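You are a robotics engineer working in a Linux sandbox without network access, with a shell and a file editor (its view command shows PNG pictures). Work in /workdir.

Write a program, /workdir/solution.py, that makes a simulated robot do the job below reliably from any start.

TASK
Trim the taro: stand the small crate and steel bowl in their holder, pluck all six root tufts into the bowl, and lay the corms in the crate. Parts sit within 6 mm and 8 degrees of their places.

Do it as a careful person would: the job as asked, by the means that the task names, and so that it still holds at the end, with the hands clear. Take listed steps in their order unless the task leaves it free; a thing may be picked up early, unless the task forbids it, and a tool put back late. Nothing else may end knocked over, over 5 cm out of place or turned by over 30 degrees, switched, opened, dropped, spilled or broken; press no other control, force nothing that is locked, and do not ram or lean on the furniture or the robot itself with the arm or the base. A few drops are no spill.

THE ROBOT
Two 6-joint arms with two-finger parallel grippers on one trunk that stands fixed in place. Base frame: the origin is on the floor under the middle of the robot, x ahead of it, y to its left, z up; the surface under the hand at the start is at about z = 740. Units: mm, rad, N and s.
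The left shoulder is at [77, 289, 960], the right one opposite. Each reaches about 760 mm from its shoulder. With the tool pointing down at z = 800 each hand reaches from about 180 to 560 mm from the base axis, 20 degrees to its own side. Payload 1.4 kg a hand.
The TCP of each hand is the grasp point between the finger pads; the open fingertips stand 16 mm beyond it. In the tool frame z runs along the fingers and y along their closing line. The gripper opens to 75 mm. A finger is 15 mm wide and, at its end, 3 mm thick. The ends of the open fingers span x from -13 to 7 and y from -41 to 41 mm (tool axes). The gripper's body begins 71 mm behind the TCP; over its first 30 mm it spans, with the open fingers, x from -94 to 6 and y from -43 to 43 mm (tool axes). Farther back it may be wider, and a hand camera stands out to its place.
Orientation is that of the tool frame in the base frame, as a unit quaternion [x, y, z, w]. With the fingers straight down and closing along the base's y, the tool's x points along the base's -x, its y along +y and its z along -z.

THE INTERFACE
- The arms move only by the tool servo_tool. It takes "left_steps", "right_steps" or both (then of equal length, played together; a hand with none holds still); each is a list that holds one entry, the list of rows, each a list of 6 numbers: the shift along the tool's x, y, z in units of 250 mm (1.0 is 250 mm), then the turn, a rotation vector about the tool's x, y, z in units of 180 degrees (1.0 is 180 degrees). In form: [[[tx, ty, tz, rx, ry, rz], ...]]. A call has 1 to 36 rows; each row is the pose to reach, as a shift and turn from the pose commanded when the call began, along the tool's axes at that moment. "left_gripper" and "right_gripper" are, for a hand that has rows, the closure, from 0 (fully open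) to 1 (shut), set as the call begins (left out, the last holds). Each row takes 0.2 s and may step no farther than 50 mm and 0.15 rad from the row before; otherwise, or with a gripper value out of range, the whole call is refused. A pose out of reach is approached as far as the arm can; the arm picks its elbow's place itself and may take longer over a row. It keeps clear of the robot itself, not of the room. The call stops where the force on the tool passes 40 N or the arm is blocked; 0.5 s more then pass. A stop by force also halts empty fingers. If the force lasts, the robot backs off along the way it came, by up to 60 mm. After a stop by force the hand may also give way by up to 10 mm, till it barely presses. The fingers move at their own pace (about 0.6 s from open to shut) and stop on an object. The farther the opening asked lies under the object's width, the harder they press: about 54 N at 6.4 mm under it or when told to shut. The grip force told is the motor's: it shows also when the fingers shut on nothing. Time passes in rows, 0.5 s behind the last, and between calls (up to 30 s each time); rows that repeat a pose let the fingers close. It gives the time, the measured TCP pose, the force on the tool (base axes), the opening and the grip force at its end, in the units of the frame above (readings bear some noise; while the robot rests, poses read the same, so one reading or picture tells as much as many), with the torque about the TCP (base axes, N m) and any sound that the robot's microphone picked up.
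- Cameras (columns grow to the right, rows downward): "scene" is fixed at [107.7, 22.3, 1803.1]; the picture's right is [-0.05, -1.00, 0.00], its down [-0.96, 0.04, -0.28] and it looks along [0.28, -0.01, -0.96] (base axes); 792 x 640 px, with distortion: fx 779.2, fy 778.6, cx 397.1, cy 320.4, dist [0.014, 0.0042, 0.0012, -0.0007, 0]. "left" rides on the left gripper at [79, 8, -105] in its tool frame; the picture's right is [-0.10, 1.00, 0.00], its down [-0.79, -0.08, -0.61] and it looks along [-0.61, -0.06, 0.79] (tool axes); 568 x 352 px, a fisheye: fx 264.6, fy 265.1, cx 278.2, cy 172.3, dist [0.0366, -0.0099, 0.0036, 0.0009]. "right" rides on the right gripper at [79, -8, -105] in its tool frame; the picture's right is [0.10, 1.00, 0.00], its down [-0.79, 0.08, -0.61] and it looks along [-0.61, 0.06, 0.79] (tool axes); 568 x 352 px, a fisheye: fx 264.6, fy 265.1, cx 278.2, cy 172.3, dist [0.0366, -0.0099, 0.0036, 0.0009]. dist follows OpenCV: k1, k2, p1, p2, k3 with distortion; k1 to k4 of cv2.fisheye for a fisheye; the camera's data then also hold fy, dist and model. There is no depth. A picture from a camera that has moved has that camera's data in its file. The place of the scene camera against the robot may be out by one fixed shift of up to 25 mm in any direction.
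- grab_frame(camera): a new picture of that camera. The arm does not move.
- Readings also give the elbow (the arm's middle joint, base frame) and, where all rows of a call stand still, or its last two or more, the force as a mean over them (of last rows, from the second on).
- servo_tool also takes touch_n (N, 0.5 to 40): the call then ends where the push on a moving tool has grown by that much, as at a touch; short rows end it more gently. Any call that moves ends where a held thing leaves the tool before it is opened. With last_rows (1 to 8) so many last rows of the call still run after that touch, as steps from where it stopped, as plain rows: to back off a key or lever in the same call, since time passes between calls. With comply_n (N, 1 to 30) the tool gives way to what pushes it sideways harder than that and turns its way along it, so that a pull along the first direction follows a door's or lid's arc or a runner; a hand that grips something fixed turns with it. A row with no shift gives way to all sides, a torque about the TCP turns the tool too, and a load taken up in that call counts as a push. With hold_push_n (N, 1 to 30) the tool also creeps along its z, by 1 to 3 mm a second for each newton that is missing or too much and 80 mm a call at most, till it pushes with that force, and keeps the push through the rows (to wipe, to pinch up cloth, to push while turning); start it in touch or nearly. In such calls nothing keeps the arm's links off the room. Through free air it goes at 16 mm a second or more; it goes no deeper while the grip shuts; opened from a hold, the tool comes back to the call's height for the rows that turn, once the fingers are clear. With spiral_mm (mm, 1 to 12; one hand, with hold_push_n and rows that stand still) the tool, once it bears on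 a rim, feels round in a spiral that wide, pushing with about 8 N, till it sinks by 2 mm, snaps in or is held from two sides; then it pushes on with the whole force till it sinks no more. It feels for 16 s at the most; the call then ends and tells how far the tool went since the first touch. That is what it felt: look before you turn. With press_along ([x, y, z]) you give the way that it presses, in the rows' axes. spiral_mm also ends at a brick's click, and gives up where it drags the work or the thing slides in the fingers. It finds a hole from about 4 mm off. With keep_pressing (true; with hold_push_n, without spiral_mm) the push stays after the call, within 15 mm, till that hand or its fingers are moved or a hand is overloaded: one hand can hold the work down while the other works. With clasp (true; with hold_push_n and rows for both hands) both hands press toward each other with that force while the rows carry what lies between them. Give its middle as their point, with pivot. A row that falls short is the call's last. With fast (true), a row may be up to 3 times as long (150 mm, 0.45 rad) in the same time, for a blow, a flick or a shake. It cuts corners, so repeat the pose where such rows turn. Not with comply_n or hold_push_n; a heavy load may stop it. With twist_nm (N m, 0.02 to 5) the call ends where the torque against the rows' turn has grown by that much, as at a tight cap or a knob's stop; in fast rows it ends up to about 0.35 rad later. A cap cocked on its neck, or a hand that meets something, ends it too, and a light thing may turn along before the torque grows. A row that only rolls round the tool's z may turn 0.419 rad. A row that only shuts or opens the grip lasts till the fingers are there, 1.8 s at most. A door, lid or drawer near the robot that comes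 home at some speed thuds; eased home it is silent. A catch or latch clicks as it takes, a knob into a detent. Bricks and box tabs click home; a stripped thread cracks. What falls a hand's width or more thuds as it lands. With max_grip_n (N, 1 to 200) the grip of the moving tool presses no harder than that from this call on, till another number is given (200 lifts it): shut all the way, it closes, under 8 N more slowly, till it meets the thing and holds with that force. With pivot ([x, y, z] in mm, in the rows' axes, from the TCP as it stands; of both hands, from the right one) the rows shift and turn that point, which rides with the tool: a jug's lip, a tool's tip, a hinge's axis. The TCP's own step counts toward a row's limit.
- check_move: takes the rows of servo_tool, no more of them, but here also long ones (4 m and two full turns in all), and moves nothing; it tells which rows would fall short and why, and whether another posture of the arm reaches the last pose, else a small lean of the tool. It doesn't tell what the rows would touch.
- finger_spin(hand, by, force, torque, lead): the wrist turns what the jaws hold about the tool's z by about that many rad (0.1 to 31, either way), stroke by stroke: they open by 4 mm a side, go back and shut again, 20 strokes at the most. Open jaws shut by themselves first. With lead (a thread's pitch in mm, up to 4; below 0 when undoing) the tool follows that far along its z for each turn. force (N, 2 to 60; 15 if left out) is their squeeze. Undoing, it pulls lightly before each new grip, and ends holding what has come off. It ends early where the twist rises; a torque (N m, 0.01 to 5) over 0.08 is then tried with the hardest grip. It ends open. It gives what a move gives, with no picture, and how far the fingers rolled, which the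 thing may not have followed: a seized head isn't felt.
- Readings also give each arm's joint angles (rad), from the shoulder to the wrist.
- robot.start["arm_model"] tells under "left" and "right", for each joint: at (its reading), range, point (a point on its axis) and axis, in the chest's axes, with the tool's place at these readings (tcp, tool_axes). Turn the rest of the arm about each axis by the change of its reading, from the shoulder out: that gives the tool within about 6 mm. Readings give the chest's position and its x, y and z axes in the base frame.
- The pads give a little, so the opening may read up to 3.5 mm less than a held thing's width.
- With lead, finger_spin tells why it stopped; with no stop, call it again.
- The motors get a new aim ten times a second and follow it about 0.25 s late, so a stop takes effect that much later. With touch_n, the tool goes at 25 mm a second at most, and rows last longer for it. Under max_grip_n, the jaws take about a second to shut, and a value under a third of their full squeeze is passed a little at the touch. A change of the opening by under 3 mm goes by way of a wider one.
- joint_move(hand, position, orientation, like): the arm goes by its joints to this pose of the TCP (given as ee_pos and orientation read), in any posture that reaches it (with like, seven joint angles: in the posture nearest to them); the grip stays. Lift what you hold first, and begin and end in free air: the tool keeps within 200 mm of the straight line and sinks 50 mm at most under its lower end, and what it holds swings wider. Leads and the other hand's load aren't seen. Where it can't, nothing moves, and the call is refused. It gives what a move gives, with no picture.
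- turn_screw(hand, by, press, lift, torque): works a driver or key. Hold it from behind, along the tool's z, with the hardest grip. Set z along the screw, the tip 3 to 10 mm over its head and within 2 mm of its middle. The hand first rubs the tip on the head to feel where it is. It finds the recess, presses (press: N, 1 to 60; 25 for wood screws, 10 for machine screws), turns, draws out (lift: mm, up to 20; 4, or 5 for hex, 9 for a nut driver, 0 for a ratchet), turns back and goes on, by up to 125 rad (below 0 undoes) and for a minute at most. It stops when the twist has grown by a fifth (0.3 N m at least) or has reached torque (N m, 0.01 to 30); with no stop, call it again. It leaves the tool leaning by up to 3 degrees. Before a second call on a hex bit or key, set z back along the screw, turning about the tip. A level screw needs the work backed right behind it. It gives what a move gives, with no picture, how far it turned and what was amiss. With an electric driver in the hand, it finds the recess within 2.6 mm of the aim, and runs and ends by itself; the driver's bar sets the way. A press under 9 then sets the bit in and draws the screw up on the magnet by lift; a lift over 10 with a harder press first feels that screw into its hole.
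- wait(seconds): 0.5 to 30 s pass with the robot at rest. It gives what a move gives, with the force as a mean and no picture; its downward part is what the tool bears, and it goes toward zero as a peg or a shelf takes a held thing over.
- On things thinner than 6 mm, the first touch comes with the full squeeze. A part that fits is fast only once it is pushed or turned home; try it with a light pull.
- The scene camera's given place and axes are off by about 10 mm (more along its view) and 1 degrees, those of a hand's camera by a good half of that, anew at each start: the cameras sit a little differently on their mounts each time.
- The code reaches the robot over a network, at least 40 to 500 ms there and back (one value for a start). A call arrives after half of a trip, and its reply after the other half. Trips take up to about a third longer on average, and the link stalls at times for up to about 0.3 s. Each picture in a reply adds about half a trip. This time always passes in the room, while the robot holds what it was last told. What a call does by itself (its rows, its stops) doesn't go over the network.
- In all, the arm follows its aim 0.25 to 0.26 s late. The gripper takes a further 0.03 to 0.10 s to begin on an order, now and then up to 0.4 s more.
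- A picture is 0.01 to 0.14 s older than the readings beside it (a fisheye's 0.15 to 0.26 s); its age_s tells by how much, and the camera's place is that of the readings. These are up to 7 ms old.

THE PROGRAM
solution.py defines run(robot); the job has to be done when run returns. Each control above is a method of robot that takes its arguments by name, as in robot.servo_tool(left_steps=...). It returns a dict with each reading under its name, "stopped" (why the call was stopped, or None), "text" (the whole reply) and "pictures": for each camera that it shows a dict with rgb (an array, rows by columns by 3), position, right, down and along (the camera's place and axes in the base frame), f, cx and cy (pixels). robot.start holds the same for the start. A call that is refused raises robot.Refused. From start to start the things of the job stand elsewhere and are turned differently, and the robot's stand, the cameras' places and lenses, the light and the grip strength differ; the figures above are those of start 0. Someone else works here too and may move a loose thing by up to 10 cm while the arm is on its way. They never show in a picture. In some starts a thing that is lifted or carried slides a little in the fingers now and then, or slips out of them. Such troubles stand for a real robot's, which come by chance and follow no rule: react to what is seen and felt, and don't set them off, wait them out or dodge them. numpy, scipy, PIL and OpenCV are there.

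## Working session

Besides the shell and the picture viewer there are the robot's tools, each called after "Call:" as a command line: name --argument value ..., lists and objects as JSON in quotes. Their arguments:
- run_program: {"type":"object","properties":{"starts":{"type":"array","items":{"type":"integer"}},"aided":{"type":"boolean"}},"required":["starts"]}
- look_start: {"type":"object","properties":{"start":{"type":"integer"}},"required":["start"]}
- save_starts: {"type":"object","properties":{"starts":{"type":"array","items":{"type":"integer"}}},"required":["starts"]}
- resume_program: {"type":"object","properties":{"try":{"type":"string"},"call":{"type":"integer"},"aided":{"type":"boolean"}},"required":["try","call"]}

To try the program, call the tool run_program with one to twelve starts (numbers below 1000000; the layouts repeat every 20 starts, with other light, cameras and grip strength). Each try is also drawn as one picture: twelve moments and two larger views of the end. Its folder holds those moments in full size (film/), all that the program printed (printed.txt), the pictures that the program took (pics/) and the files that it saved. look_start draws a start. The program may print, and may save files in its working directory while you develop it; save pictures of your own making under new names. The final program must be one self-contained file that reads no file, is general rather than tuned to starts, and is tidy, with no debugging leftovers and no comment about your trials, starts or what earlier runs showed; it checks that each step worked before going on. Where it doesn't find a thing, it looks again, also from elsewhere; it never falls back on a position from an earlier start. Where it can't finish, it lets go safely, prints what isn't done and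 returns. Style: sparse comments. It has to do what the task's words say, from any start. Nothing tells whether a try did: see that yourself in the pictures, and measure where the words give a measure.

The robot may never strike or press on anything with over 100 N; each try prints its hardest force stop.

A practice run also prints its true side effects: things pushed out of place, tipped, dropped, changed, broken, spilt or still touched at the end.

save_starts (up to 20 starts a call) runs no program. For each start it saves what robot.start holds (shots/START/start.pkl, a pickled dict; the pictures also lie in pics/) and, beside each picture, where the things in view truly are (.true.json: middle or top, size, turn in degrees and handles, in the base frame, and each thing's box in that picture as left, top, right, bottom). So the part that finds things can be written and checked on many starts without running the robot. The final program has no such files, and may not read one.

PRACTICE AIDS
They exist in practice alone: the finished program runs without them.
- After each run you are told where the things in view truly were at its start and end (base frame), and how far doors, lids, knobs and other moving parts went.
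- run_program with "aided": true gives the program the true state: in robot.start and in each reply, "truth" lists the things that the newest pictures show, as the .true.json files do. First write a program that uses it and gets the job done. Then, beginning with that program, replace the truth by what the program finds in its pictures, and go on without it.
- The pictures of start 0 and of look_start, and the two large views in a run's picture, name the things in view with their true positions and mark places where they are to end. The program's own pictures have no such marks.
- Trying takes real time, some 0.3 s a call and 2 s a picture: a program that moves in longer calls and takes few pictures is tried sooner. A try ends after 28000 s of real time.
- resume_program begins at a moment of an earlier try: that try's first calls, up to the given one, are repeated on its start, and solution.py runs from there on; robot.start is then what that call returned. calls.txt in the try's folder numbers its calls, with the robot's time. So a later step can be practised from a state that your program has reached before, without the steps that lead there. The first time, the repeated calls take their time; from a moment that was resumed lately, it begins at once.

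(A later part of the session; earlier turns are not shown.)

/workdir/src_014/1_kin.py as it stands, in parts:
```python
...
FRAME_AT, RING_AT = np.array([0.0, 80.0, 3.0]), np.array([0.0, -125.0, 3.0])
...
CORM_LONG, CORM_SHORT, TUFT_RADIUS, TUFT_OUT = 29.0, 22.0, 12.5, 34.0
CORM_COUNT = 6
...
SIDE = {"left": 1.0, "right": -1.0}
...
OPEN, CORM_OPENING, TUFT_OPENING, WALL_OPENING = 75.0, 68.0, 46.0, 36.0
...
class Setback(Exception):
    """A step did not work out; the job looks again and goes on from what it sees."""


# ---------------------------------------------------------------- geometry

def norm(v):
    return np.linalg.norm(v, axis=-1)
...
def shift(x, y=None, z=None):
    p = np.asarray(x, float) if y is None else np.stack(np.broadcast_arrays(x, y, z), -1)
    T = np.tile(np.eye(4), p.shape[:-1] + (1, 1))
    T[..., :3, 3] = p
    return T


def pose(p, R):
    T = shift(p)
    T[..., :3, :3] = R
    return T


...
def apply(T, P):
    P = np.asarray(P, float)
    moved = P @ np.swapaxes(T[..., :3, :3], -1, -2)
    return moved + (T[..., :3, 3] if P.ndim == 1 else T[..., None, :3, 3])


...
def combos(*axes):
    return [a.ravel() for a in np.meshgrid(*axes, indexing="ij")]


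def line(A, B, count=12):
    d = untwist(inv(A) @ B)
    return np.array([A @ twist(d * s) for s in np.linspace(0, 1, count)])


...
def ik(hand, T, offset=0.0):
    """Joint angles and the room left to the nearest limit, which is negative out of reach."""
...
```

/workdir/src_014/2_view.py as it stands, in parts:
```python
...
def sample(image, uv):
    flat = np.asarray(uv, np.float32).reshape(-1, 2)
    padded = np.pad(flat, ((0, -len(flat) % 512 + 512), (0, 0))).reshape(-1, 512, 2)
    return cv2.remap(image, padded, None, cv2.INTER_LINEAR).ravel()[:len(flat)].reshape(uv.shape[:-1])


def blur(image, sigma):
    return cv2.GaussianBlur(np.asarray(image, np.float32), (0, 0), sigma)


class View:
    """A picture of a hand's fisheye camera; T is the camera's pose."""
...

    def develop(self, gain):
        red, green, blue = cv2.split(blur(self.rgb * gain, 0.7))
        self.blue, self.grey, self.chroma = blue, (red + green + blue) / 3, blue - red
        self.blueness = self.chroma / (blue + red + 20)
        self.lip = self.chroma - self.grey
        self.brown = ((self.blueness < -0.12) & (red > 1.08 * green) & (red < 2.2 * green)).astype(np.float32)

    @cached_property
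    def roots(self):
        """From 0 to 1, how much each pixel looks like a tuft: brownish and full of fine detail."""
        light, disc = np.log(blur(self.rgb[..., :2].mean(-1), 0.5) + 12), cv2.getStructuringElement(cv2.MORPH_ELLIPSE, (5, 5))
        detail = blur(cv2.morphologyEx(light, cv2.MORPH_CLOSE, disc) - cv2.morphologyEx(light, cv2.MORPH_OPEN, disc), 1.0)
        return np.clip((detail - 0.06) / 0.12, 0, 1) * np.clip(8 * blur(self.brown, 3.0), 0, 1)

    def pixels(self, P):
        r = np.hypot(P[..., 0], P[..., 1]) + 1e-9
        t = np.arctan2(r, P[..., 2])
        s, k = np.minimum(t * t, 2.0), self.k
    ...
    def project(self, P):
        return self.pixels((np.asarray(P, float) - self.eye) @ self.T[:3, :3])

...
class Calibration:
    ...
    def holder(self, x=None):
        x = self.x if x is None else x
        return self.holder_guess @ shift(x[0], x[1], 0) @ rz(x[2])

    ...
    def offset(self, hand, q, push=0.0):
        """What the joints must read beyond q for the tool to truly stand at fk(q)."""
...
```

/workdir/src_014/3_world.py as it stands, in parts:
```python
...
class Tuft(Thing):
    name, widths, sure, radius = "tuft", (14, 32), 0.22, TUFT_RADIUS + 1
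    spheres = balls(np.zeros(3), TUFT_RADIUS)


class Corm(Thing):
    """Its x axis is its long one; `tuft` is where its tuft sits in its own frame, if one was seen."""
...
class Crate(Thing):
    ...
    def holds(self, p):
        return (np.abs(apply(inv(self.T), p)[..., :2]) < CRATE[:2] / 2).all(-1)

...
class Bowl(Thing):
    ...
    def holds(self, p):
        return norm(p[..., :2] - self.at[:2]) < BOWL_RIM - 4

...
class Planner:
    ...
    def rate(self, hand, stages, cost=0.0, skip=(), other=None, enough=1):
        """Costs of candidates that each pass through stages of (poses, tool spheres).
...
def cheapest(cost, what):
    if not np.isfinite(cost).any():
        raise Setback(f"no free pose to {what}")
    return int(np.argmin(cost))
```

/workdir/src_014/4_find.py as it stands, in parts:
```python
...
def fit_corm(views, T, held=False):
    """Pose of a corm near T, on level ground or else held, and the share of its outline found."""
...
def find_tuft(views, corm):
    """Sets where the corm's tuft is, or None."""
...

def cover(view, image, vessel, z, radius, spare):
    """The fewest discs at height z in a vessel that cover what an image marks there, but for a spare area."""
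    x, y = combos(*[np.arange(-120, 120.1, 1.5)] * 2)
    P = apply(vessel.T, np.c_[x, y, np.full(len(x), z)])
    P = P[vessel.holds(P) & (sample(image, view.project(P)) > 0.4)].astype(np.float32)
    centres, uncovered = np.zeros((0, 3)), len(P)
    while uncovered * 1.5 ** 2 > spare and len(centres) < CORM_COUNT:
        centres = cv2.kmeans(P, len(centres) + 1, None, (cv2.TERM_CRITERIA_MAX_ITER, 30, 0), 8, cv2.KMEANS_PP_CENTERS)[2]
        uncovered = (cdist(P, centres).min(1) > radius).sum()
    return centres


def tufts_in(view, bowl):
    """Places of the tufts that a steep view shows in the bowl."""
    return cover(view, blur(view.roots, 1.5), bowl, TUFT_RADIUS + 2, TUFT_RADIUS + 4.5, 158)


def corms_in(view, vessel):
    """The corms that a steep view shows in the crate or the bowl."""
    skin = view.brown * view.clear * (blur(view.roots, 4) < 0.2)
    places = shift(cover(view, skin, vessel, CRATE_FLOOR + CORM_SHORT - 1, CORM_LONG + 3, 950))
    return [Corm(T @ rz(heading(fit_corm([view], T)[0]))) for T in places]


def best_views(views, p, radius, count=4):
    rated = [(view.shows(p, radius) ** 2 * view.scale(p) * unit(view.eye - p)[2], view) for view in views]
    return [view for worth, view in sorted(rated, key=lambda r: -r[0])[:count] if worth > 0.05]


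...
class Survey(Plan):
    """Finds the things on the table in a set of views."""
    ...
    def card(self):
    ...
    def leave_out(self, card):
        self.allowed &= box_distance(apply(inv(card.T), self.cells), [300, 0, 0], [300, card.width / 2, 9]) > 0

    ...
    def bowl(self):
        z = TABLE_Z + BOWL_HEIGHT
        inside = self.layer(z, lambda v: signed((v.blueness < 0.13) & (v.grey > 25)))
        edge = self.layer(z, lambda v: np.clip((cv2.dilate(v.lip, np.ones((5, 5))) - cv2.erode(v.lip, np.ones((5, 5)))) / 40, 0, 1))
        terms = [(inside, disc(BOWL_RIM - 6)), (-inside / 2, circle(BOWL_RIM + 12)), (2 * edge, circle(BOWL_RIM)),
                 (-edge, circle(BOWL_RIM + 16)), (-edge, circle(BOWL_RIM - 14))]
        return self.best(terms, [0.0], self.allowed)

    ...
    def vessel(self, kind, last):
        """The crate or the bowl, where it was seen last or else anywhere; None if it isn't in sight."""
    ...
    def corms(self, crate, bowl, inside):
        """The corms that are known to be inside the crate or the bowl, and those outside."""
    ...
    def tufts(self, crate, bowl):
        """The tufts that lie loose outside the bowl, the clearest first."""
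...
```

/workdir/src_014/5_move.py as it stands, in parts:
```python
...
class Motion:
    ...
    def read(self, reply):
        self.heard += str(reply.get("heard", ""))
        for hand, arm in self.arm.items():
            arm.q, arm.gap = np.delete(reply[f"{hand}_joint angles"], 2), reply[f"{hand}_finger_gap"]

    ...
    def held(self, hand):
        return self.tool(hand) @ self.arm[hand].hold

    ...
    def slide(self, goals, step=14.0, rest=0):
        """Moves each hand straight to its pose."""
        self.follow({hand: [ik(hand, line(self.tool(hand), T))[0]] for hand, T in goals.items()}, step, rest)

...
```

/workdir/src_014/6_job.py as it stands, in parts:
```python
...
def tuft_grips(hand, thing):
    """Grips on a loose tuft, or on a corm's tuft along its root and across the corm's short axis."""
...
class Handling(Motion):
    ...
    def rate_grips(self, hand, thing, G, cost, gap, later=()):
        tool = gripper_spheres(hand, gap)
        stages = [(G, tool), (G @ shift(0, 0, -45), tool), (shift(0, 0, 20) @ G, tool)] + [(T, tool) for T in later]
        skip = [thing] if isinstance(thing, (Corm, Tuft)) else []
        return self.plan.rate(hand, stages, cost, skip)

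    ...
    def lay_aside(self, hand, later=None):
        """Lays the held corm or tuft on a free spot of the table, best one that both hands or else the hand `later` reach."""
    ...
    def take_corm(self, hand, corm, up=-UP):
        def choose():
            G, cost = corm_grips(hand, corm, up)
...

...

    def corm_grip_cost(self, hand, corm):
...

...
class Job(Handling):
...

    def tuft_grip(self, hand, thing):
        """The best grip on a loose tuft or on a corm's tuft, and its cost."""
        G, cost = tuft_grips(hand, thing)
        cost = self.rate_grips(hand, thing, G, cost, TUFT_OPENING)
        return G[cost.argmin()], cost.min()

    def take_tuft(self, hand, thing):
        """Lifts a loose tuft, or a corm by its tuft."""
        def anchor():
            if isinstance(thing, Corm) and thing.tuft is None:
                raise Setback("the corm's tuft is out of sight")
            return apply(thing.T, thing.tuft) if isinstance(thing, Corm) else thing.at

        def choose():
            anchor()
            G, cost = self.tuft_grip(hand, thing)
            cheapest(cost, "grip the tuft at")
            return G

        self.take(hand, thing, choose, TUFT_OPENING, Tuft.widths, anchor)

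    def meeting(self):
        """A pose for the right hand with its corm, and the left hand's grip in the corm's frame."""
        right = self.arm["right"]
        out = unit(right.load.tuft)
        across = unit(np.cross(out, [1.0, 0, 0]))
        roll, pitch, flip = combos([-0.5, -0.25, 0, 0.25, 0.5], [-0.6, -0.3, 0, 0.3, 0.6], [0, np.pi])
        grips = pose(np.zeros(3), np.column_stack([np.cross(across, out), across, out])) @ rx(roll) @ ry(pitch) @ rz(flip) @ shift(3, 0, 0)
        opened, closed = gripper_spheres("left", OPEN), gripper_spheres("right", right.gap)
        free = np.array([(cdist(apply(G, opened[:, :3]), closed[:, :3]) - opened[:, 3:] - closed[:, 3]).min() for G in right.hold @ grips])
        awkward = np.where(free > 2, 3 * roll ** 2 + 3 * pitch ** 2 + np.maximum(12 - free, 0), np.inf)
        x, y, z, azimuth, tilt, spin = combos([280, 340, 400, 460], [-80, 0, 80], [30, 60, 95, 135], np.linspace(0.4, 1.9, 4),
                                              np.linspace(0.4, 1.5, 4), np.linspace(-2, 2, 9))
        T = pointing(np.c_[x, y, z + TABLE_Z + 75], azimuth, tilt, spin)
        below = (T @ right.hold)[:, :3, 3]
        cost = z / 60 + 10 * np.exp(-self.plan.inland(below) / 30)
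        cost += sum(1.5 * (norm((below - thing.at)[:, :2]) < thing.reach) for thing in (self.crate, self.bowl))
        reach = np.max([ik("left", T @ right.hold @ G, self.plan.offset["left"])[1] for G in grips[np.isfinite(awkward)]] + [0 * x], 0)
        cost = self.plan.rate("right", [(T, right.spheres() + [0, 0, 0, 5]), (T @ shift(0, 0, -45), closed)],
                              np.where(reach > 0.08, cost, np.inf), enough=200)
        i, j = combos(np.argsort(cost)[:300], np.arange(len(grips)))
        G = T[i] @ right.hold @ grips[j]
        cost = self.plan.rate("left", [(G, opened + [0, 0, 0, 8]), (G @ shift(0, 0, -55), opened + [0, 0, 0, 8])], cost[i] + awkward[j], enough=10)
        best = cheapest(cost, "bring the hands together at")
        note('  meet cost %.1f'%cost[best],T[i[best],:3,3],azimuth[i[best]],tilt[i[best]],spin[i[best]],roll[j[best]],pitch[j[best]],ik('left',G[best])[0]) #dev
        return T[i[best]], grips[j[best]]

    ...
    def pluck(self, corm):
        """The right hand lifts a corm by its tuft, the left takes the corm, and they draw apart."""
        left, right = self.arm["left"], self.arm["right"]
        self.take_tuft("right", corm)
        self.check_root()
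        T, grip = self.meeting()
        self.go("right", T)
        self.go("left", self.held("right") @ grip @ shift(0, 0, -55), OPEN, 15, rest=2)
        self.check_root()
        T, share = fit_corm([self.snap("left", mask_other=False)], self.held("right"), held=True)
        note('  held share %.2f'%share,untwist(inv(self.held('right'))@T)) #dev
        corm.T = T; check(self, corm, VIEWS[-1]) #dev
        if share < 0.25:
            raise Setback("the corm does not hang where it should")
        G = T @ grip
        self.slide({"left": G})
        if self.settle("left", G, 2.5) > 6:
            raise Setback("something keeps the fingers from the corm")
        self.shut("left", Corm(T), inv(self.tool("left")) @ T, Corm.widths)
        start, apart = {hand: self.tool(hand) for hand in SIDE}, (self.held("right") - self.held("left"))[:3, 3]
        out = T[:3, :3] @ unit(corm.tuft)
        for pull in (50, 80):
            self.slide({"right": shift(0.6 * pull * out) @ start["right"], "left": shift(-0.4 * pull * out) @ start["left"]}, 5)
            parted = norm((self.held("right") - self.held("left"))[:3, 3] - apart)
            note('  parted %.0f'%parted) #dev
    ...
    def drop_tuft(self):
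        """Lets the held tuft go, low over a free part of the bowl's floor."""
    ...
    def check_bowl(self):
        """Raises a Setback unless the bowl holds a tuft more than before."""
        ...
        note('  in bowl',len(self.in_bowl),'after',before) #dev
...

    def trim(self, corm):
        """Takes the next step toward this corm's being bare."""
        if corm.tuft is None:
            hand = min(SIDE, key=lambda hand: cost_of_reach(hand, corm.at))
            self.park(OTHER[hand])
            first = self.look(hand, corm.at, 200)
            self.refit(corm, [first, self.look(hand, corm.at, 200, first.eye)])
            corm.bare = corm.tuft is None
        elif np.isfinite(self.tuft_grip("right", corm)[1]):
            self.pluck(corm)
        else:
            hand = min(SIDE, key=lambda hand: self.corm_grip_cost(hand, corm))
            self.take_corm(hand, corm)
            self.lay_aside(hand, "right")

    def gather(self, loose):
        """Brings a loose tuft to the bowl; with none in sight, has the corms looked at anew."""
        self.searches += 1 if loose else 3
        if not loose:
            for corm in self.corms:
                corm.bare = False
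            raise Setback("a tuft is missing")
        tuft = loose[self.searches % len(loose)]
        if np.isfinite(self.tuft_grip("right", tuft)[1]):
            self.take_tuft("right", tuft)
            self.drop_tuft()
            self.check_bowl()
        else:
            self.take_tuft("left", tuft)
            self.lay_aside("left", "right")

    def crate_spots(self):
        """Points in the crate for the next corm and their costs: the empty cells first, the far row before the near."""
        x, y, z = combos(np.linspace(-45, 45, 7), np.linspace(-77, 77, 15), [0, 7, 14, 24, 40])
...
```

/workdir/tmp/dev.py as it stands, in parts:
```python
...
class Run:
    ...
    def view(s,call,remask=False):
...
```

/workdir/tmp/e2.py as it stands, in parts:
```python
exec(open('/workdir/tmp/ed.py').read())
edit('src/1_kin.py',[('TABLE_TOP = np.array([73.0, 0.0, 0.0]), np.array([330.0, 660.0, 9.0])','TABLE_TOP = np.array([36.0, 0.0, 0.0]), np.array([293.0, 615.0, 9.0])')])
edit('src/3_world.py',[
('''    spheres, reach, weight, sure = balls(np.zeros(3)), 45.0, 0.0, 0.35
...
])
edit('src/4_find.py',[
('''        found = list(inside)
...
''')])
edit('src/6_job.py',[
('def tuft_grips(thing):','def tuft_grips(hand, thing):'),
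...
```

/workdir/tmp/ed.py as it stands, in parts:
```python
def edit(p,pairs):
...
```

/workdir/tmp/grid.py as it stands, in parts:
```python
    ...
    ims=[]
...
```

```bash
cd /workdir && cat tmp/dev.py | head -60; cat > tmp/cnt.py <<'E'
exec(open('/workdir/tmp/dev.py').read())
note=lambda *a:None
import re,glob
def areas(view,bowl,n):
    image=blur(view.roots,1.5); z=TUFT_RADIUS+2; radius=TUFT_RADIUS+4.5
    x, y = combos(*[np.arange(-120, 120.1, 1.5)] * 2)
    P = apply(bowl.T, np.c_[x, y, np.full(len(x), z)])
    P = P[bowl.holds(P) & (sample(image, view.project(P)) > 0.4)].astype(np.float32)
    out=[]
    for k in (n-1,n):
        if k==0: out.append(len(P)*2.25); continue
        c=cv2.kmeans(P,k,None,(cv2.TERM_CRITERIA_MAX_ITER,30,0),8,cv2.KMEANS_PP_CENTERS)[2]
        out.append((cdist(P,c).min(1)>radius).sum()*2.25)
    return out+[len(P)*2.25/n]
for d in sorted(glob.glob('runs/01[45]_start*')):
    r=Run(d[5:]); txt=open(d+'/dev.txt').read(); bowl=Bowl(r.cal.holder()@shift(RING_AT))
    calls=[(int(a),int(b)) for a,b in re.findall(r'\[(\d+) \d+s\]   in bowl (\d+)',txt)]
    s=d[5:]+' '
    for c,n in calls:
        a=areas(r.view(c),bowl,n); s+='%d:%3.0f/%3.0f(%3.0f) '%(n,*a)
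    print(s)
E
python tmp/cnt.py
```

```text
import pickle,sys,json,glob,time,os
for f in sorted(glob.glob('/workdir/src/[1-8]_*.py')): exec(compile(open(f).read(),f,'exec'))
sys.path.insert(0,'/workdir/tmp')
from grid import grid
np.set_printoptions(precision=2,suppress=True,linewidth=200)
class Run:
    def __init__(s,run):
        s.dir=run=run if '/' in run else '/workdir/runs/'+run; s.D=D=pickle.load(open(run+'/log.pkl','rb')); s.log=D['log']
        s.cal=Calibration(); vars(s.cal).update(D['cal'])
        files=sorted((f for f in glob.glob(run+'/pics/*.png') if 'scene' not in f and '/000_' not in f),key=lambda f:int(os.path.basename(f).split('_')[0]))
        s.raw={d['call']:dict(d,file=f) for d,f in zip(D['views'],files)}; s.calls=list(s.raw)
        t0=D['start'].get('truth')
        if t0:
            c=[t['centre'] for t in t0 if t['name']=='taro corm' and t['size'][0]==65]
            if c: s.W=s.cal.holder()@inv(shift(c[0][0]+170,c[0][1]-42,740))
    def view(s,call,remask=False):
        d=s.raw[call]; rgb=cv2.imread(d['file'])[:,:,::-1]
        v=View(dict(rgb=rgb,f=d['f'][0],fy=d['f'][1],cx=d['c'][0],cy=d['c'][1],dist=d['k']),d['hand'],d['posture'],d['gap'],s.cal.gain[d['hand']])
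        for k in('T','beside','call','truth','tool'): setattr(v,k,d[k])
        v.clear=np.unpackbits(d['clear'])[:v.grey.size].reshape(v.grey.shape).astype(np.float32)
        if remask: v.mask_robot(s.cal.mount[v.hand],*v.beside)
        return v
    def img(s,call,label=True):
        im=cv2.imread(s.raw[call]['file'])
        if label: cv2.putText(im,'%d %s'%(call,s.raw[call]['hand']),(4,16),0,.6,(0,255,255),2)
        return im
    def truth(s,v,name): return [dict(t,p=apply(s.W,t['centre']),a=np.radians(t['yaw'])+heading(s.W)) for t in v.truth if t['name']==name]
def dot(im,uv,c=(0,0,255),r=2):
    for u in np.atleast_2d(uv):
        if np.abs(u).max()<5000: cv2.circle(im,(int(round(u[0]*16)),int(round(u[1]*16))),int(r*16),c,1 if r>2 else -1,cv2.LINE_AA,4)
014_start40 1:637/  0(637) 2:965/  0(593) 3:965/  0(578) 4:868/ 34(605) 5:324/ 18(588) 6:308/ 34(591) 
014_start41 1:675/  0(675) 2:621/  0(666) 3:590/  4(658) 4:623/  2(667) 5:619/  0(660) 6:596/  0(654) 
014_start42 1:677/  0(677) 2:932/  0(642) 3:900/  0(668) 4:824/  0(644) 5:936/ 79(711) 6:608/ 27(699) 
014_start43 1:628/  0(628) 2:1040/  0(627) 3:1048/  2(598) 4:637/  2(632) 5:477/  0(629) 6:452/  0(616) 
014_start44 1:605/  0(605) 2:1127/  9(633) 3:729/ 16(667) 4:626/ 14(647) 5:587/ 22(666) 6:497/ 27(684) 
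014_start45 1:677/  0(677) 2:1166/  0(634) 3:673/  0(595) 4:542/  2(641) 5:378/  7(627) 6:320/  2(638) 
014_start46 1:616/  0(616) 2:1069/  0(534) 3:922/  0(528) 4:475/  0(538) 5:394/  0(502) 6:412/  0(564) 
014_start47 1:542/  0(542) 2:990/  2(580) 3:569/  2(626) 4:626/  0(623) 5:547/  0(620) 6:490/  7(612) 
015_start48 1:479/  0(479) 2:772/  0(459) 3:799/  0(478) 4:266/  0(482) 5:263/  0(490) 6:232/  9(495) 
015_start49 1:542/  0(542) 2:947/  0(565) 3:844/  0(571) 4:668/  0(555) 5:500/  0(581) 6:493/  0(578) 
015_start50 1:634/  0(634) 2:556/  0(629) 3:400/  7(585) 4:542/ 11(648) 5:457/  7(663) 6:297/  9(656) 
015_start51 1:536/  0(536) 2:1066/  0(533) 3:898/  0(532) 4:605/  0(520) 5:477/  0(554) 6:423/  0(548) 
015_start52 1:290/  0(290) 2:472/  0(298) 3:414/  0(244) 4:207/  0(281) 5:187/  0(320) 6:173/  2(295) 
015_start53 1:547/  0(547) 2:756/  0(550) 3:873/  0(599) 4:423/  0(580) 5:392/  2(602) 6:306/  0(582) 
015_start54 1:574/  0(574) 2:556/ 18(642) 3:515/  0(580) 4:457/  9(609) 5:596/  2(628) 6:538/  4(637) 
015_start55 1:655/  4(655) 2:1073/  0(610) 3:1060/  0(601) 4:722/ 11(620) 5:616/  7(621) 6:486/  9(620) 
```

```bash
cd /workdir && cp -r src src_015 && cat tmp/ed.py && cat > tmp/e16.py <<'E'
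exec(open('/workdir/tmp/ed.py').read())
edit('src/1_kin.py',[('''    """A step did not work out; the job looks again and goes on from what it sees."""
''','''    """A step did not work out; the job looks again and goes on from what it sees."""


class NoPose(Setback):
    """The arm has no free pose for a step."""
''')])
edit('src/3_world.py',[('raise Setback(f"no free pose to {what}")','raise NoPose(f"no free pose to {what}")')])
edit('src/4_find.py',[
('''def cover(view, image, vessel, z, radius, spare):
    """The fewest discs at height z in a vessel that cover what an image marks there, but for a spare area."""
''','''def cover(view, image, vessel, z, radius, spare, share=0.0):
    """The fewest discs at height z in a vessel that cover what an image marks there.

    A spare area may stay uncovered, and a share of what one more disc would hold.
    """
'''),
('while uncovered * 1.5 ** 2 > spare and len(centres) < CORM_COUNT:','while uncovered > spare / 1.5 ** 2 + share * len(P) / (len(centres) + 1) and len(centres) < CORM_COUNT:'),
('TUFT_RADIUS + 4.5, 158)','TUFT_RADIUS + 4.5, 60, 0.17)')])
edit('src/6_job.py',[
(('''    def tuft_grip(self, hand, thing):''','''    def take_tuft(self, hand, thing):'''),''),
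('''            G, cost = self.tuft_grip(hand, thing)
            cheapest(cost, "grip the tuft at")
            return G
''','''            G, cost = tuft_grips(hand, thing)
            return G[cheapest(self.rate_grips(hand, thing, G, cost, TUFT_OPENING), "grip the tuft at")]
'''),
('''        cost = self.plan.rate("left", [(G, opened + [0, 0, 0, 8]), (G @ shift(0, 0, -55), opened + [0, 0, 0, 8])], cost[i] + awkward[j], enough=10)
''','''        cost = cost[i] + awkward[j] + 4 * np.exp(-np.abs(ik("left", G, self.plan.offset["left"])[1]) / 0.15)
        wide = opened + [0, 0, 0, 8]
        cost = self.plan.rate("left", [(G, wide), (G @ shift(0, 0, -55), wide)], cost, enough=10)
'''),
('''        """The right hand lifts a corm by its tuft, the left takes the corm, and they draw apart."""
        left, right = self.arm["left"], self.arm["right"]
        self.take_tuft("right", corm)
''','''        """The left hand takes the corm that the right one holds by its tuft, and they draw apart."""
        left, right = self.arm["left"], self.arm["right"]
'''),
('''        G = T @ grip
        self.slide({"left": G})
''','''        G = line(T, pose(T[:3, 3], self.held("right")[:3, :3]), 4) @ grip
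        G = G[np.argmax(np.minimum(ik("left", G, self.plan.offset["left"])[1], 0.08))]
        self.slide({"left": G})
'''),
('''        elif np.isfinite(self.tuft_grip("right", corm)[1]):
            self.pluck(corm)
        else:
            hand = min(SIDE, key=lambda hand: self.corm_grip_cost(hand, corm))
            self.take_corm(hand, corm)
            self.lay_aside(hand, "right")
''','''            return
        try:
            self.take_tuft("right", corm)
        except NoPose:
            hand = min(SIDE, key=lambda hand: self.corm_grip_cost(hand, corm))
            self.take_corm(hand, corm)
            self.lay_aside(hand, "right")
        else:
            self.pluck(corm)
'''),
('''        if np.isfinite(self.tuft_grip("right", tuft)[1]):
            self.take_tuft("right", tuft)
            self.drop_tuft()
            self.check_bowl()
        else:
            self.take_tuft("left", tuft)
            self.lay_aside("left", "right")
''','''        try:
            self.take_tuft("right", tuft)
        except NoPose:
            self.take_tuft("left", tuft)
            self.lay_aside("left", "right")
        else:
            self.drop_tuft()
            self.check_bowl()
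'''),
])
E
python tmp/e16.py && diff -r src_015 src | grep -c . && grep -n "def take_tuft" -B4 -A16 src/6_job.py
cat > tmp/cnt2.py <<'E'
exec(open('/workdir/tmp/dev.py').read())
note=lambda *a:None
import re,glob
for d in sorted(glob.glob('runs/01[45]_start*')):
    r=Run(d[5:]); txt=open(d+'/dev.txt').read(); bowl=Bowl(r.cal.holder()@shift(RING_AT))
    calls=[(int(a),int(b)) for a,b in re.findall(r'\[(\d+) \d+s\]   in bowl (\d+)',txt)]
    empty=[int(a) for a in re.findall(r'\[(\d+) \d+s\]   seated\?',txt)][-1]
    e=[c for c in r.calls if c<=empty][-4:]
    sc=[float(x) for x in re.findall(r'tuft score ([\d.]+)',txt)]
    print(d[5:],[len(tufts_in(r.view(c),bowl)) for c,n in calls],'empty',[len(tufts_in(r.view(c),bowl)) for c in e],'last',[len(tufts_in(r.view(c),bowl)) for c in r.calls[-2:]],'min tuft score',min(sc))
E
python tmp/cnt2.py
```

```text
def edit(p,pairs):
    p='/workdir/'+p; s=open(p).read()
    for a,b in pairs:
        if isinstance(a,tuple):
            i=s.index(a[0]); j=s.index(a[1],i) if a[1] else len(s); s=s[:i]+b+s[j:]
        else:
            assert s.count(a)==1,(a,s.count(a)); s=s.replace(a,b)
    open(p,'w').write(s)
87
375-        if share > 0.3 and aside < 6 and raised < 5 and askew < 0.08:
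376-            self.seated.add(type(thing))
377-        return type(thing) in self.seated
378-
379:    def take_tuft(self, hand, thing):
380-        """Lifts a loose tuft, or a corm by its tuft."""
381-        def anchor():
382-            if isinstance(thing, Corm) and thing.tuft is None:
383-                raise Setback("the corm's tuft is out of sight")
384-            return apply(thing.T, thing.tuft) if isinstance(thing, Corm) else thing.at
385-
386-        def choose():
387-            anchor()
388-            G, cost = tuft_grips(hand, thing)
389-            return G[cheapest(self.rate_grips(hand, thing, G, cost, TUFT_OPENING), "grip the tuft at")]
390-
391-        self.take(hand, thing, choose, TUFT_OPENING, Tuft.widths, anchor)
392-
393-    def meeting(self):
394-        """A pose for the right hand with its corm, and the left hand's grip in the corm's frame."""
395-        right = self.arm["right"]
014_start40 [1, 2, 3, 4, 5, 6] empty [0, 0, 0, 0] last [3, 6] min tuft score 0.65
014_start41 [1, 2, 3, 4, 5, 6] empty [0, 0, 0, 0] last [6, 6] min tuft score 0.75
014_start42 [1, 2, 3, 4, 5, 6] empty [0, 0, 0, 0] last [6, 6] min tuft score 0.78
014_start43 [1, 2, 3, 4, 5, 6] empty [0, 0, 0, 0] last [6, 6] min tuft score 0.74
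014_start44 [1, 2, 3, 4, 5, 6] empty [0, 0, 0, 0] last [5, 6] min tuft score 0.74
014_start45 [1, 2, 3, 4, 5, 6] empty [0, 0, 0, 0] last [3, 6] min tuft score 0.74
014_start46 [1, 2, 3, 4, 5, 6] empty [0, 0, 0, 0] last [4, 6] min tuft score 0.57
014_start47 [1, 2, 3, 4, 5, 6] empty [0, 0, 0, 0] last [6, 6] min tuft score 0.67
015_start48 [1, 2, 3, 4, 5, 6] empty [0, 0, 0, 0] last [3, 6] min tuft score 0.52
015_start49 [1, 2, 3, 4, 5, 6] empty [0, 0, 0, 0] last [6, 6] min tuft score 0.65
015_start50 [1, 2, 3, 4, 5, 6] empty [0, 0, 0, 0] last [1, 6] min tuft score 0.76
015_start51 [1, 2, 3, 4, 5, 6] empty [0, 0, 0, 0] last [1, 6] min tuft score 0.61
015_start52 [1, 2, 3, 4, 5, 6] empty [0, 0, 0, 0] last [5, 6] min tuft score 0.29
015_start53 [1, 2, 3, 4, 5, 6] empty [0, 0, 0, 0] last [6, 6] min tuft score 0.64
015_start54 [1, 2, 3, 4, 5, 6] empty [0, 0, 0, 0] last [6, 6] min tuft score 0.71
015_start55 [1, 2, 3, 4, 5, 6] empty [0, 0, 0, 0] last [4, 6] min tuft score 0.71
```

```bash
cd /workdir && ls shots | wc -l; ls shots | tr '\n' ' '; ls shots/0 shots/0/pics; grep -E "tuft score" runs/015_start52/dev.txt | awk '{printf "%s ",$NF}'
```

```text
20
0 1 10 11 12 13 14 15 16 17 18 19 2 3 4 5 6 7 8 9 shots/0:
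pics
start.pkl

shots/0/pics:
000_left.json
000_left.png
000_left.true.json
000_right.json
000_right.png
000_right.true.json
000_scene.json
000_scene.png
000_scene.true.json
0.47 0.40 0.48 0.41 0.30 0.38 0.44 0.44 0.40 0.39 0.29 0.35 
```

Call:
save_starts --starts '[1000,1001,1002,1003,1004,1005,1006,1007,1008,1009,1010,1011,1012,1013,1014,1015,1016,1017,1018,1019]'

```text
shots/1000: start.pkl, pics/000_scene.true.json, pics/000_right.true.json, pics/000_left.true.json
shots/1001: start.pkl, pics/000_scene.true.json, pics/000_right.true.json, pics/000_left.true.json
shots/1002: start.pkl, pics/000_scene.true.json, pics/000_right.true.json, pics/000_left.true.json
shots/1003: start.pkl, pics/000_scene.true.json, pics/000_right.true.json, pics/000_left.true.json
shots/1004: start.pkl, pics/000_scene.true.json, pics/000_right.true.json, pics/000_left.true.json
shots/1005: start.pkl, pics/000_scene.true.json, pics/000_right.true.json, pics/000_left.true.json
shots/1006: start.pkl, pics/000_scene.true.json, pics/000_right.true.json, pics/000_left.true.json
shots/1007: start.pkl, pics/000_scene.true.json, pics/000_right.true.json, pics/000_left.true.json
shots/1008: start.pkl, pics/000_scene.true.json, pics/000_right.true.json, pics/000_left.true.json
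shots/1009: start.pkl, pics/000_scene.true.json, pics/000_right.true.json, pics/000_left.true.json
shots/1010: start.pkl, pics/000_scene.true.json, pics/000_right.true.json, pics/000_left.true.json
shots/1011: start.pkl, pics/000_scene.true.json, pics/000_right.true.json, pics/000_left.true.json
shots/1012: start.pkl, pics/000_scene.true.json, pics/000_right.true.json, pics/000_left.true.json
shots/1013: start.pkl, pics/000_scene.true.json, pics/000_right.true.json, pics/000_left.true.json
shots/1014: start.pkl, pics/000_scene.true.json, pics/000_right.true.json, pics/000_left.true.json
shots/1015: start.pkl, pics/000_scene.true.json, pics/000_right.true.json, pics/000_left.true.json
shots/1016: start.pkl, pics/000_scene.true.json, pics/000_right.true.json, pics/000_left.true.json
shots/1017: start.pkl, pics/000_scene.true.json, pics/000_right.true.json, pics/000_left.true.json
shots/1018: start.pkl, pics/000_scene.true.json, pics/000_right.true.json, pics/000_left.true.json
shots/1019: start.pkl, pics/000_scene.true.json, pics/000_right.true.json, pics/000_left.true.json
```

```bash
cd /workdir && cat > tmp/sharp.py <<'E'
import cv2,numpy as np,glob,re,os
def soft(f):
    im=cv2.imread(f).astype(np.float32); b=im.mean(2)
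    def g(s):
        x=cv2.GaussianBlur(b,(0,0),s); return np.hypot(cv2.Sobel(x,cv2.CV_32F,1,0,ksize=1),cv2.Sobel(x,cv2.CV_32F,0,1,ksize=1))
    a,c=g(0.5),g(2.0)
    rows,cols=np.indices(b.shape); inside=np.hypot(cols-278,rows-172)<200
    m=(c>=cv2.dilate(c,np.ones((3,3)))*0.97)&(c>16)&inside
    r=np.median(cv2.dilate(a,np.ones((3,3)))[m]/c[m])
    noise=np.median(np.abs(b-cv2.GaussianBlur(b,(0,0),2))[inside])*1.5
    return r,noise,np.median(b[inside])
if __name__=='__main__':
  rows=[]
  for d in sorted(glob.glob('shots/*')):
    for h in ('left','right'): rows.append((soft(f'{d}/pics/000_{h}.png'),d[6:],h))
  print('shots',np.round(np.percentile([r[0] for r in rows],[0,5,25,50,75,95,100],axis=0),2).T)
  for r in sorted(rows)[:8]: print(np.round(r[0],2),r[1:])
  for d in sorted(glob.glob('runs/01[45]_start*')):
    sc=[float(x) for x in re.findall(r'tuft score ([\d.]+)',open(d+'/dev.txt').read())]
    print(d[5:],[np.round(soft(f'{d}/pics/000_{h}.png'),2) for h in ('left','right')],'%.2f'%np.median(sc))
E
python tmp/sharp.py
```

```text
shots [[  1.86   1.94   2.21   2.33   2.45   2.61   2.81]
 [  1.3    1.46   1.79   2.18   2.79   3.17   3.58]
 [ 56.33  58.65  69.25  83.    97.08 112.7  135.33]]
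[ 1.86  2.61 69.67] ('6', 'left')
[ 1.88  1.42 60.  ] ('7', 'left')
[ 1.9   1.7  79.33] ('1011', 'left')
[  1.94   1.88 110.33] ('1009', 'right')
[ 1.94  2.41 71.67] ('1010', 'right')
[ 1.97  1.41 67.67] ('8', 'left')
[ 1.98  1.98 84.67] ('1012', 'right')
[ 2.02  2.38 70.67] ('1004', 'right')
014_start40 [array([ 2.24,  2.63, 91.33], dtype=float32), array([ 2.34,  2.67, 97.33], dtype=float32)] 0.75
014_start41 [array([ 2.55,  3.21, 95.67], dtype=float32), array([ 2.67,  3.19, 83.33], dtype=float32)] 0.84
014_start42 [array([  2.31,   2.12, 100.33], dtype=float32), array([ 2.64,  3.44, 96.67], dtype=float32)] 0.87
014_start43 [array([ 2.42,  2.98, 96.  ], dtype=float32), array([ 2.62,  1.41, 84.  ], dtype=float32)] 0.81
014_start44 [array([ 2.24,  1.84, 69.  ], dtype=float32), array([ 2.61,  2.49, 73.  ], dtype=float32)] 0.84
014_start45 [array([ 2.36,  2.1 , 71.67], dtype=float32), array([ 2.54,  2.77, 95.33], dtype=float32)] 0.82
014_start46 [array([ 2.17,  2.74, 77.  ], dtype=float32), array([ 2.18,  1.77, 82.33], dtype=float32)] 0.67
014_start47 [array([ 2.61,  1.7 , 67.67], dtype=float32), array([ 2.32,  3.25, 71.67], dtype=float32)] 0.74
015_start48 [array([ 2.27,  2.57, 44.33], dtype=float32), array([ 2.14,  1.94, 58.67], dtype=float32)] 0.64
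015_start49 [array([ 2.66,  1.69, 92.  ], dtype=float32), array([ 2.35,  2.17, 82.33], dtype=float32)] 0.79
015_start50 [array([ 2.23,  2.08, 88.67], dtype=float32), array([ 2.43,  2.24, 82.33], dtype=float32)] 0.80
015_start51 [array([ 2.48,  1.9 , 80.  ], dtype=float32), array([ 2.27,  1.59, 92.  ], dtype=float32)] 0.73
015_start52 [array([ 2.13,  1.73, 69.67], dtype=float32), array([ 1.86,  1.34, 69.33], dtype=float32)] 0.40
015_start53 [array([ 2.19,  1.54, 90.67], dtype=float32), array([  2.28,   1.8 , 105.  ], dtype=float32)] 0.72
015_start54 [array([ 2.46,  2.53, 76.67], dtype=float32), array([ 2.33,  2.51, 82.33], dtype=float32)] 0.76
015_start55 [array([ 1.91,  2.53, 96.67], dtype=float32), array([ 2.3 ,  1.71, 81.33], dtype=float32)] 0.74
```

```bash
cd /workdir && cat > tmp/det.py <<'E'
exec(open('/workdir/tmp/dev.py').read())
note=lambda *a:None
import re,glob
sys.path.insert(0,'/workdir/tmp'); from sharp import soft
def detail(v):
    light, disc = np.log(blur(v.rgb[..., :2].mean(-1), 0.5) + 12), cv2.getStructuringElement(cv2.MORPH_ELLIPSE, (5, 5))
    return blur(cv2.morphologyEx(light, cv2.MORPH_CLOSE, disc) - cv2.morphologyEx(light, cv2.MORPH_OPEN, disc), 1.0)
for d in sorted(glob.glob('runs/01[45]_start*')):
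    r=Run(d[5:]); txt=open(d+'/dev.txt').read(); bowl=Bowl(r.cal.holder()@shift(RING_AT)); crate=Crate(r.cal.holder()@shift(FRAME_AT))
    c=[int(a) for a,b in re.findall(r'\[(\d+) \d+s\]   in bowl (\d+)',txt)][-1]
    v=r.view(c); D=detail(v); P=np.vstack([p+disc(9) for p in tufts_in(v,bowl)]); t=sample(D,v.project(P))
    s='%s sharp %.2f tuft %s'%(d[5:],np.median([soft(r.raw[k]['file'])[0] for k in r.calls[:18] if r.raw[k]['hand']=='right']),np.percentile(t,[25,50,75]).round(3))
    for c in r.calls[-2:-1]:
        v=r.view(c); D=detail(v); cs=corms_in(v,crate); P=np.vstack([k.at+disc(12) for k in cs]); t=sample(D,v.project(P))
        s+=' | %s %.2f corm %s bare score %.2f'%(v.hand,np.median([soft(r.raw[k]['file'])[0] for k in r.calls[:18] if r.raw[k]['hand']==v.hand]),np.percentile(t,[50,90]).round(3),max(find_tuft([v],k) for k in cs))
    print(s)
E
sed -i 's/precision=2/precision=3/' tmp/dev.py; python tmp/det.py
```

```text
014_start40 sharp 2.41 tuft [0.139 0.205 0.256] | left 2.27 corm [0.019 0.043] bare score 0.38
014_start41 sharp 2.75 tuft [0.239 0.298 0.375] | left 2.64 corm [0.031 0.063] bare score 0.48
014_start42 sharp 2.73 tuft [0.267 0.397 0.505] | left 2.38 corm [0.02  0.047] bare score 0.36
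014_start43 sharp 2.67 tuft [0.224 0.284 0.364] | left 2.47 corm [0.023 0.058] bare score 0.53
014_start44 sharp 2.64 tuft [0.223 0.297 0.384] | left 2.24 corm [0.018 0.043] bare score 0.42
014_start45 sharp 2.68 tuft [0.182 0.277 0.364] | left 2.51 corm [0.015 0.044] bare score 0.41
014_start46 sharp 2.19 tuft [0.141 0.191 0.262] | left 2.27 corm [0.017 0.059] bare score 0.28
014_start47 sharp 2.33 tuft [0.172 0.249 0.308] | left 2.73 corm [0.024 0.068] bare score 0.44
015_start48 sharp 2.18 tuft [0.127 0.179 0.233] | left 2.32 corm [0.021 0.05 ] bare score 0.46
015_start49 sharp 2.35 tuft [0.175 0.232 0.298] | left 2.79 corm [0.019 0.051] bare score 0.29
015_start50 sharp 2.52 tuft [0.175 0.25  0.32 ] | left 2.29 corm [0.016 0.036] bare score 0.34
015_start51 sharp 2.36 tuft [0.171 0.222 0.282] | left 2.53 corm [0.015 0.051] bare score 0.44
015_start52 sharp 1.85 tuft [0.08  0.118 0.181] | left 2.18 corm [0.015 0.037] bare score 0.33
015_start53 sharp 2.29 tuft [0.175 0.238 0.324] | left 2.28 corm [0.015 0.041] bare score 0.50
015_start54 sharp 2.42 tuft [0.196 0.236 0.303] | left 2.64 corm [0.029 0.06 ] bare score 0.43
015_start55 sharp 2.33 tuft [0.149 0.219 0.293] | left 1.94 corm [0.013 0.033] bare score 0.32
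```

```bash
cd /workdir && cat > tmp/det2.py <<'E'
exec(open('/workdir/tmp/dev.py').read())
def crisp(rgb):
    fine, coarse = (np.hypot(*np.gradient(blur(rgb[:, 100:-100].mean(-1), sigma))) for sigma in (0.5, 2.0))
    edges = coarse > np.percentile(coarse, 98)
    return np.median(cv2.dilate(fine, np.ones((3, 3)))[edges] / coarse[edges])
for d in ('015_start52','015_start55','015_start48','014_start46','014_start40','015_start53','014_start41'):
    r=Run(d)
    print(d,[(h,np.percentile([crisp(cv2.imread(r.raw[k]['file'])) for k in r.calls if r.raw[k]['hand']==h],[0,10,50,90,100]).round(2)) for h in SIDE])
E
python tmp/det2.py
```

```text
015_start52 [('left', array([2.2 , 2.23, 2.29, 2.38, 2.52])), ('right', array([1.85, 1.86, 1.93, 2.02, 2.08]))]
015_start55 [('left', array([1.94, 1.99, 2.03, 2.15, 2.2 ])), ('right', array([2.29, 2.43, 2.5 , 2.66, 2.76]))]
015_start48 [('left', array([2.26, 2.37, 2.43, 2.58, 2.72])), ('right', array([2.18, 2.2 , 2.28, 2.42, 2.45]))]
014_start46 [('left', array([2.19, 2.24, 2.35, 2.55, 2.64])), ('right', array([2.11, 2.2 , 2.26, 2.4 , 2.52]))]
014_start40 [('left', array([2.23, 2.29, 2.35, 2.48, 2.59])), ('right', array([2.35, 2.41, 2.49, 2.65, 2.79]))]
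015_start53 [('left', array([2.16, 2.25, 2.39, 2.54, 2.68])), ('right', array([2.23, 2.3 , 2.38, 2.49, 2.57]))]
014_start41 [('left', array([2.64, 2.69, 2.8 , 2.87, 3.26])), ('right', array([2.72, 2.79, 2.92, 3.09, 3.19]))]
```

```bash
cd /workdir && cat > tmp/e17.py <<'E'
exec(open('/workdir/tmp/ed.py').read())
edit('src/2_view.py',[
('''    @cached_property
    def roots(self):
''','''    def detail_gain(self):
        """The factor that makes up for a soft lens, judged by the steepness of the strongest edges."""
        fine, coarse = (np.hypot(*np.gradient(blur(self.rgb[:, 100:-100].mean(-1), sigma))) for sigma in (0.5, 2.0))
        edges = coarse >= np.percentile(coarse, 98)
        sharpness = np.median(cv2.dilate(fine, np.ones((3, 3)))[edges] / (coarse[edges] + 1e-6))
        return (2.35 / np.clip(sharpness, 1.85, 2.35)) ** 2.5

    @cached_property
    def roots(self):
'''),
('np.clip((detail - 0.06) / 0.12, 0, 1)','np.clip((self.detail_gain() * detail - 0.06) / 0.12, 0, 1)')])
E
python tmp/e17.py; cat > tmp/det3.py <<'E'
exec(open('/workdir/tmp/dev.py').read())
note=lambda *a:None
import re
new=View.detail_gain
for d in ('015_start52','015_start55','015_start48','014_start46','014_start41'):
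  r=Run(d); txt=open(r.dir+'/dev.txt').read(); H=r.cal.holder(); bowl=Bowl(H@shift(RING_AT))
  lays=[(int(a),apply(H,[float(x) for x in b.split()])) for a,b in re.findall(r'\[(\d+) \d+s\]   lay \w+ cost [\d.]+ \[(.*?)\]',txt)]
  for name,g in (('old',lambda s:1.0),('new',new)):
    View.detail_gain=g
    views=[r.view(c) for c in r.calls[:18]]
    sv=Survey(views,H); sv.leave_out(sv.card()); cr,bo=sv.vessel(Crate,None),sv.vessel(Bowl,None); cs=sv.corms(cr,bo,[])
    far=[find_tuft(best_views(views,k.at,35,3),k) for k in cs]
    bare=[]
    for c,p in lays:
        if Crate(H@shift(FRAME_AT)).holds(p): continue
        v=r.view([k for k in r.calls if k>c][0]); T,sh=fit_corm([v],shift(p)); bare.append(find_tuft([v],Corm(T)))
    calls=[int(a) for a,b in re.findall(r'\[(\d+) \d+s\]   in bowl (\d+)',txt)]
    print(d,name,'survey',np.round(far,2),'bare on table',np.round(bare,2),[len(tufts_in(r.view(c),bowl)) for c in calls+r.calls[-1:]],'loose',len(sv.tufts(cr,bo)))
E
python tmp/det3.py
```

```text
015_start52 old survey [0.53 0.57 0.39 0.51 0.65 0.46] bare on table [0.02 0.02 0.04 0.01 0.06 0.03] [1, 2, 3, 4, 5, 6, 6] loose 0
015_start52 new survey [0.61 0.76 0.66 0.72 0.68 0.66] bare on table [0.02 0.03 0.05 0.02 0.06 0.03] [1, 2, 3, 4, 5, 6, 6] loose 0
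015_start55 old survey [0.43 0.73 0.55 0.71 0.7  0.63] bare on table [0.03 0.05 0.01 0.03 0.01 0.03] [1, 2, 3, 4, 5, 6, 6] loose 0
015_start55 new survey [0.55 0.73 0.72 0.71 0.77 0.72] bare on table [0.06 0.12 0.05 0.08 0.03 0.07] [1, 2, 3, 4, 5, 6, 6] loose 0
015_start48 old survey [0.59 0.75 0.66 0.55 0.69 0.67] bare on table [0.05 0.03 0.02 0.04 0.08 0.03] [1, 2, 3, 4, 5, 6, 6] loose 0
015_start48 new survey [0.62 0.76 0.68 0.58 0.69 0.69] bare on table [0.05 0.05 0.02 0.05 0.08 0.03] [1, 2, 3, 4, 5, 6, 6] loose 0
014_start46 old survey [0.69 0.71 0.68 0.64 0.83 0.64] bare on table [0.18 0.06 0.03 0.04 0.04 0.03] [1, 2, 3, 4, 5, 6, 6] loose 1
014_start46 new survey [0.7  0.75 0.72 0.65 0.83 0.7 ] bare on table [0.18 0.08 0.03 0.04 0.04 0.04] [1, 2, 3, 4, 5, 6, 6] loose 1
014_start41 old survey [0.82 0.85 0.91 0.91 0.83 0.91] bare on table [0.09 0.07 0.11 0.04 0.04 0.06] [1, 2, 3, 4, 5, 6, 6] loose 0
014_start41 new survey [0.82 0.85 0.91 0.91 0.83 0.91] bare on table [0.09 0.07 0.11 0.04 0.04 0.06] [1, 2, 3, 4, 5, 6, 6] loose 0
```

```bash
cd /workdir && sed -i 's/name, widths, sure, radius = "tuft", (14, 32), 0.22,/name, widths, sure, radius = "tuft", (14, 32), 0.26,/' src/3_world.py && python build.py && cat > tmp/lint.py <<'E'
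import ast,re,collections,builtins,symtable
src=open('/workdir/solution.py').read(); tree=ast.parse(src)
words=collections.Counter(n.id for n in ast.walk(tree) if isinstance(n,ast.Name) and isinstance(n.ctx,ast.Load))
attrs=collections.Counter(n.attr for n in ast.walk(tree) if isinstance(n,ast.Attribute) and isinstance(n.ctx,ast.Load))
top=set()
for n in tree.body:
    if isinstance(n,(ast.FunctionDef,ast.ClassDef)): top.add(n.name)
    elif isinstance(n,ast.Assign): top|={m.id for t in n.targets for m in ast.walk(t) if isinstance(m,ast.Name)}
    elif isinstance(n,(ast.Import,ast.ImportFrom)): top|={a.asname or a.name for a in n.names}
print('unused top',[t for t in top if not words[t]])
for c in tree.body:
    if isinstance(c,ast.ClassDef):
        for n in c.body:
            names=[n.name] if isinstance(n,ast.FunctionDef) else [m.id for t in n.targets for m in ast.walk(t) if isinstance(m,ast.Name)] if isinstance(n,ast.Assign) else []
            for x in names:
                if not attrs[x] and not x.startswith('__'): print('unused member',c.name,x)
print('stored only',{n.attr for n in ast.walk(tree) if isinstance(n,ast.Attribute) and isinstance(n.ctx,ast.Store)}-set(attrs))
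for f in ast.walk(tree):
    if isinstance(f,ast.FunctionDef):
        loads={n.id for n in ast.walk(f) if isinstance(n,ast.Name) and isinstance(n.ctx,ast.Load)}
        st={n.id for n in ast.walk(f) if isinstance(n,ast.Name) and isinstance(n.ctx,ast.Store)}|{a.arg for a in f.args.args}
        u=st-loads-{'_','self'}
        if u: print('unused local',f.name,u)
def walk(t):
    for s in t.get_symbols():
        if s.is_global() and s.is_referenced() and s.get_name() not in top and not hasattr(builtins,s.get_name()): print('undefined',t.get_name(),s.get_name())
        if t.get_type()=='function' and s.is_local() and s.get_name() in top: print('shadows',t.get_name(),s.get_name())
    for c in t.get_children(): walk(c)
walk(symtable.symtable(src,'s','exec'))
L=[(len(l),i+1) for i,l in enumerate(src.splitlines()) if len(l)>120]; print(len(L),'lines over 120',sorted(L)[::-1][:60])
E
python tmp/lint.py
```

```text
2003 lines
unused top ['run']
stored only set()
unused local refit {'score'}
undefined top x
undefined top y
shadows apply moved
shadows roots disc
shadows fit_vessel turn
shadows root_score disc
40 lines over 120 [(139, 1766), (139, 1764), (138, 1605), (135, 1774), (133, 1525), (133, 1319), (132, 1060), (131, 1432), (131, 469), (130, 1698), (130, 960), (128, 1813), (128, 1476), (127, 1318), (127, 1265), (127, 448), (127, 405), (126, 1836), (126, 1830), (126, 1768), (126, 1558), (126, 1306), (126, 297), (124, 1413), (124, 1404), (124, 611), (123, 1543), (123, 1534), (123, 1066), (123, 942), (123, 891), (122, 1937), (122, 1838), (122, 1200), (122, 1100), (122, 743), (122, 606), (122, 298), (121, 1474), (121, 999)]
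```

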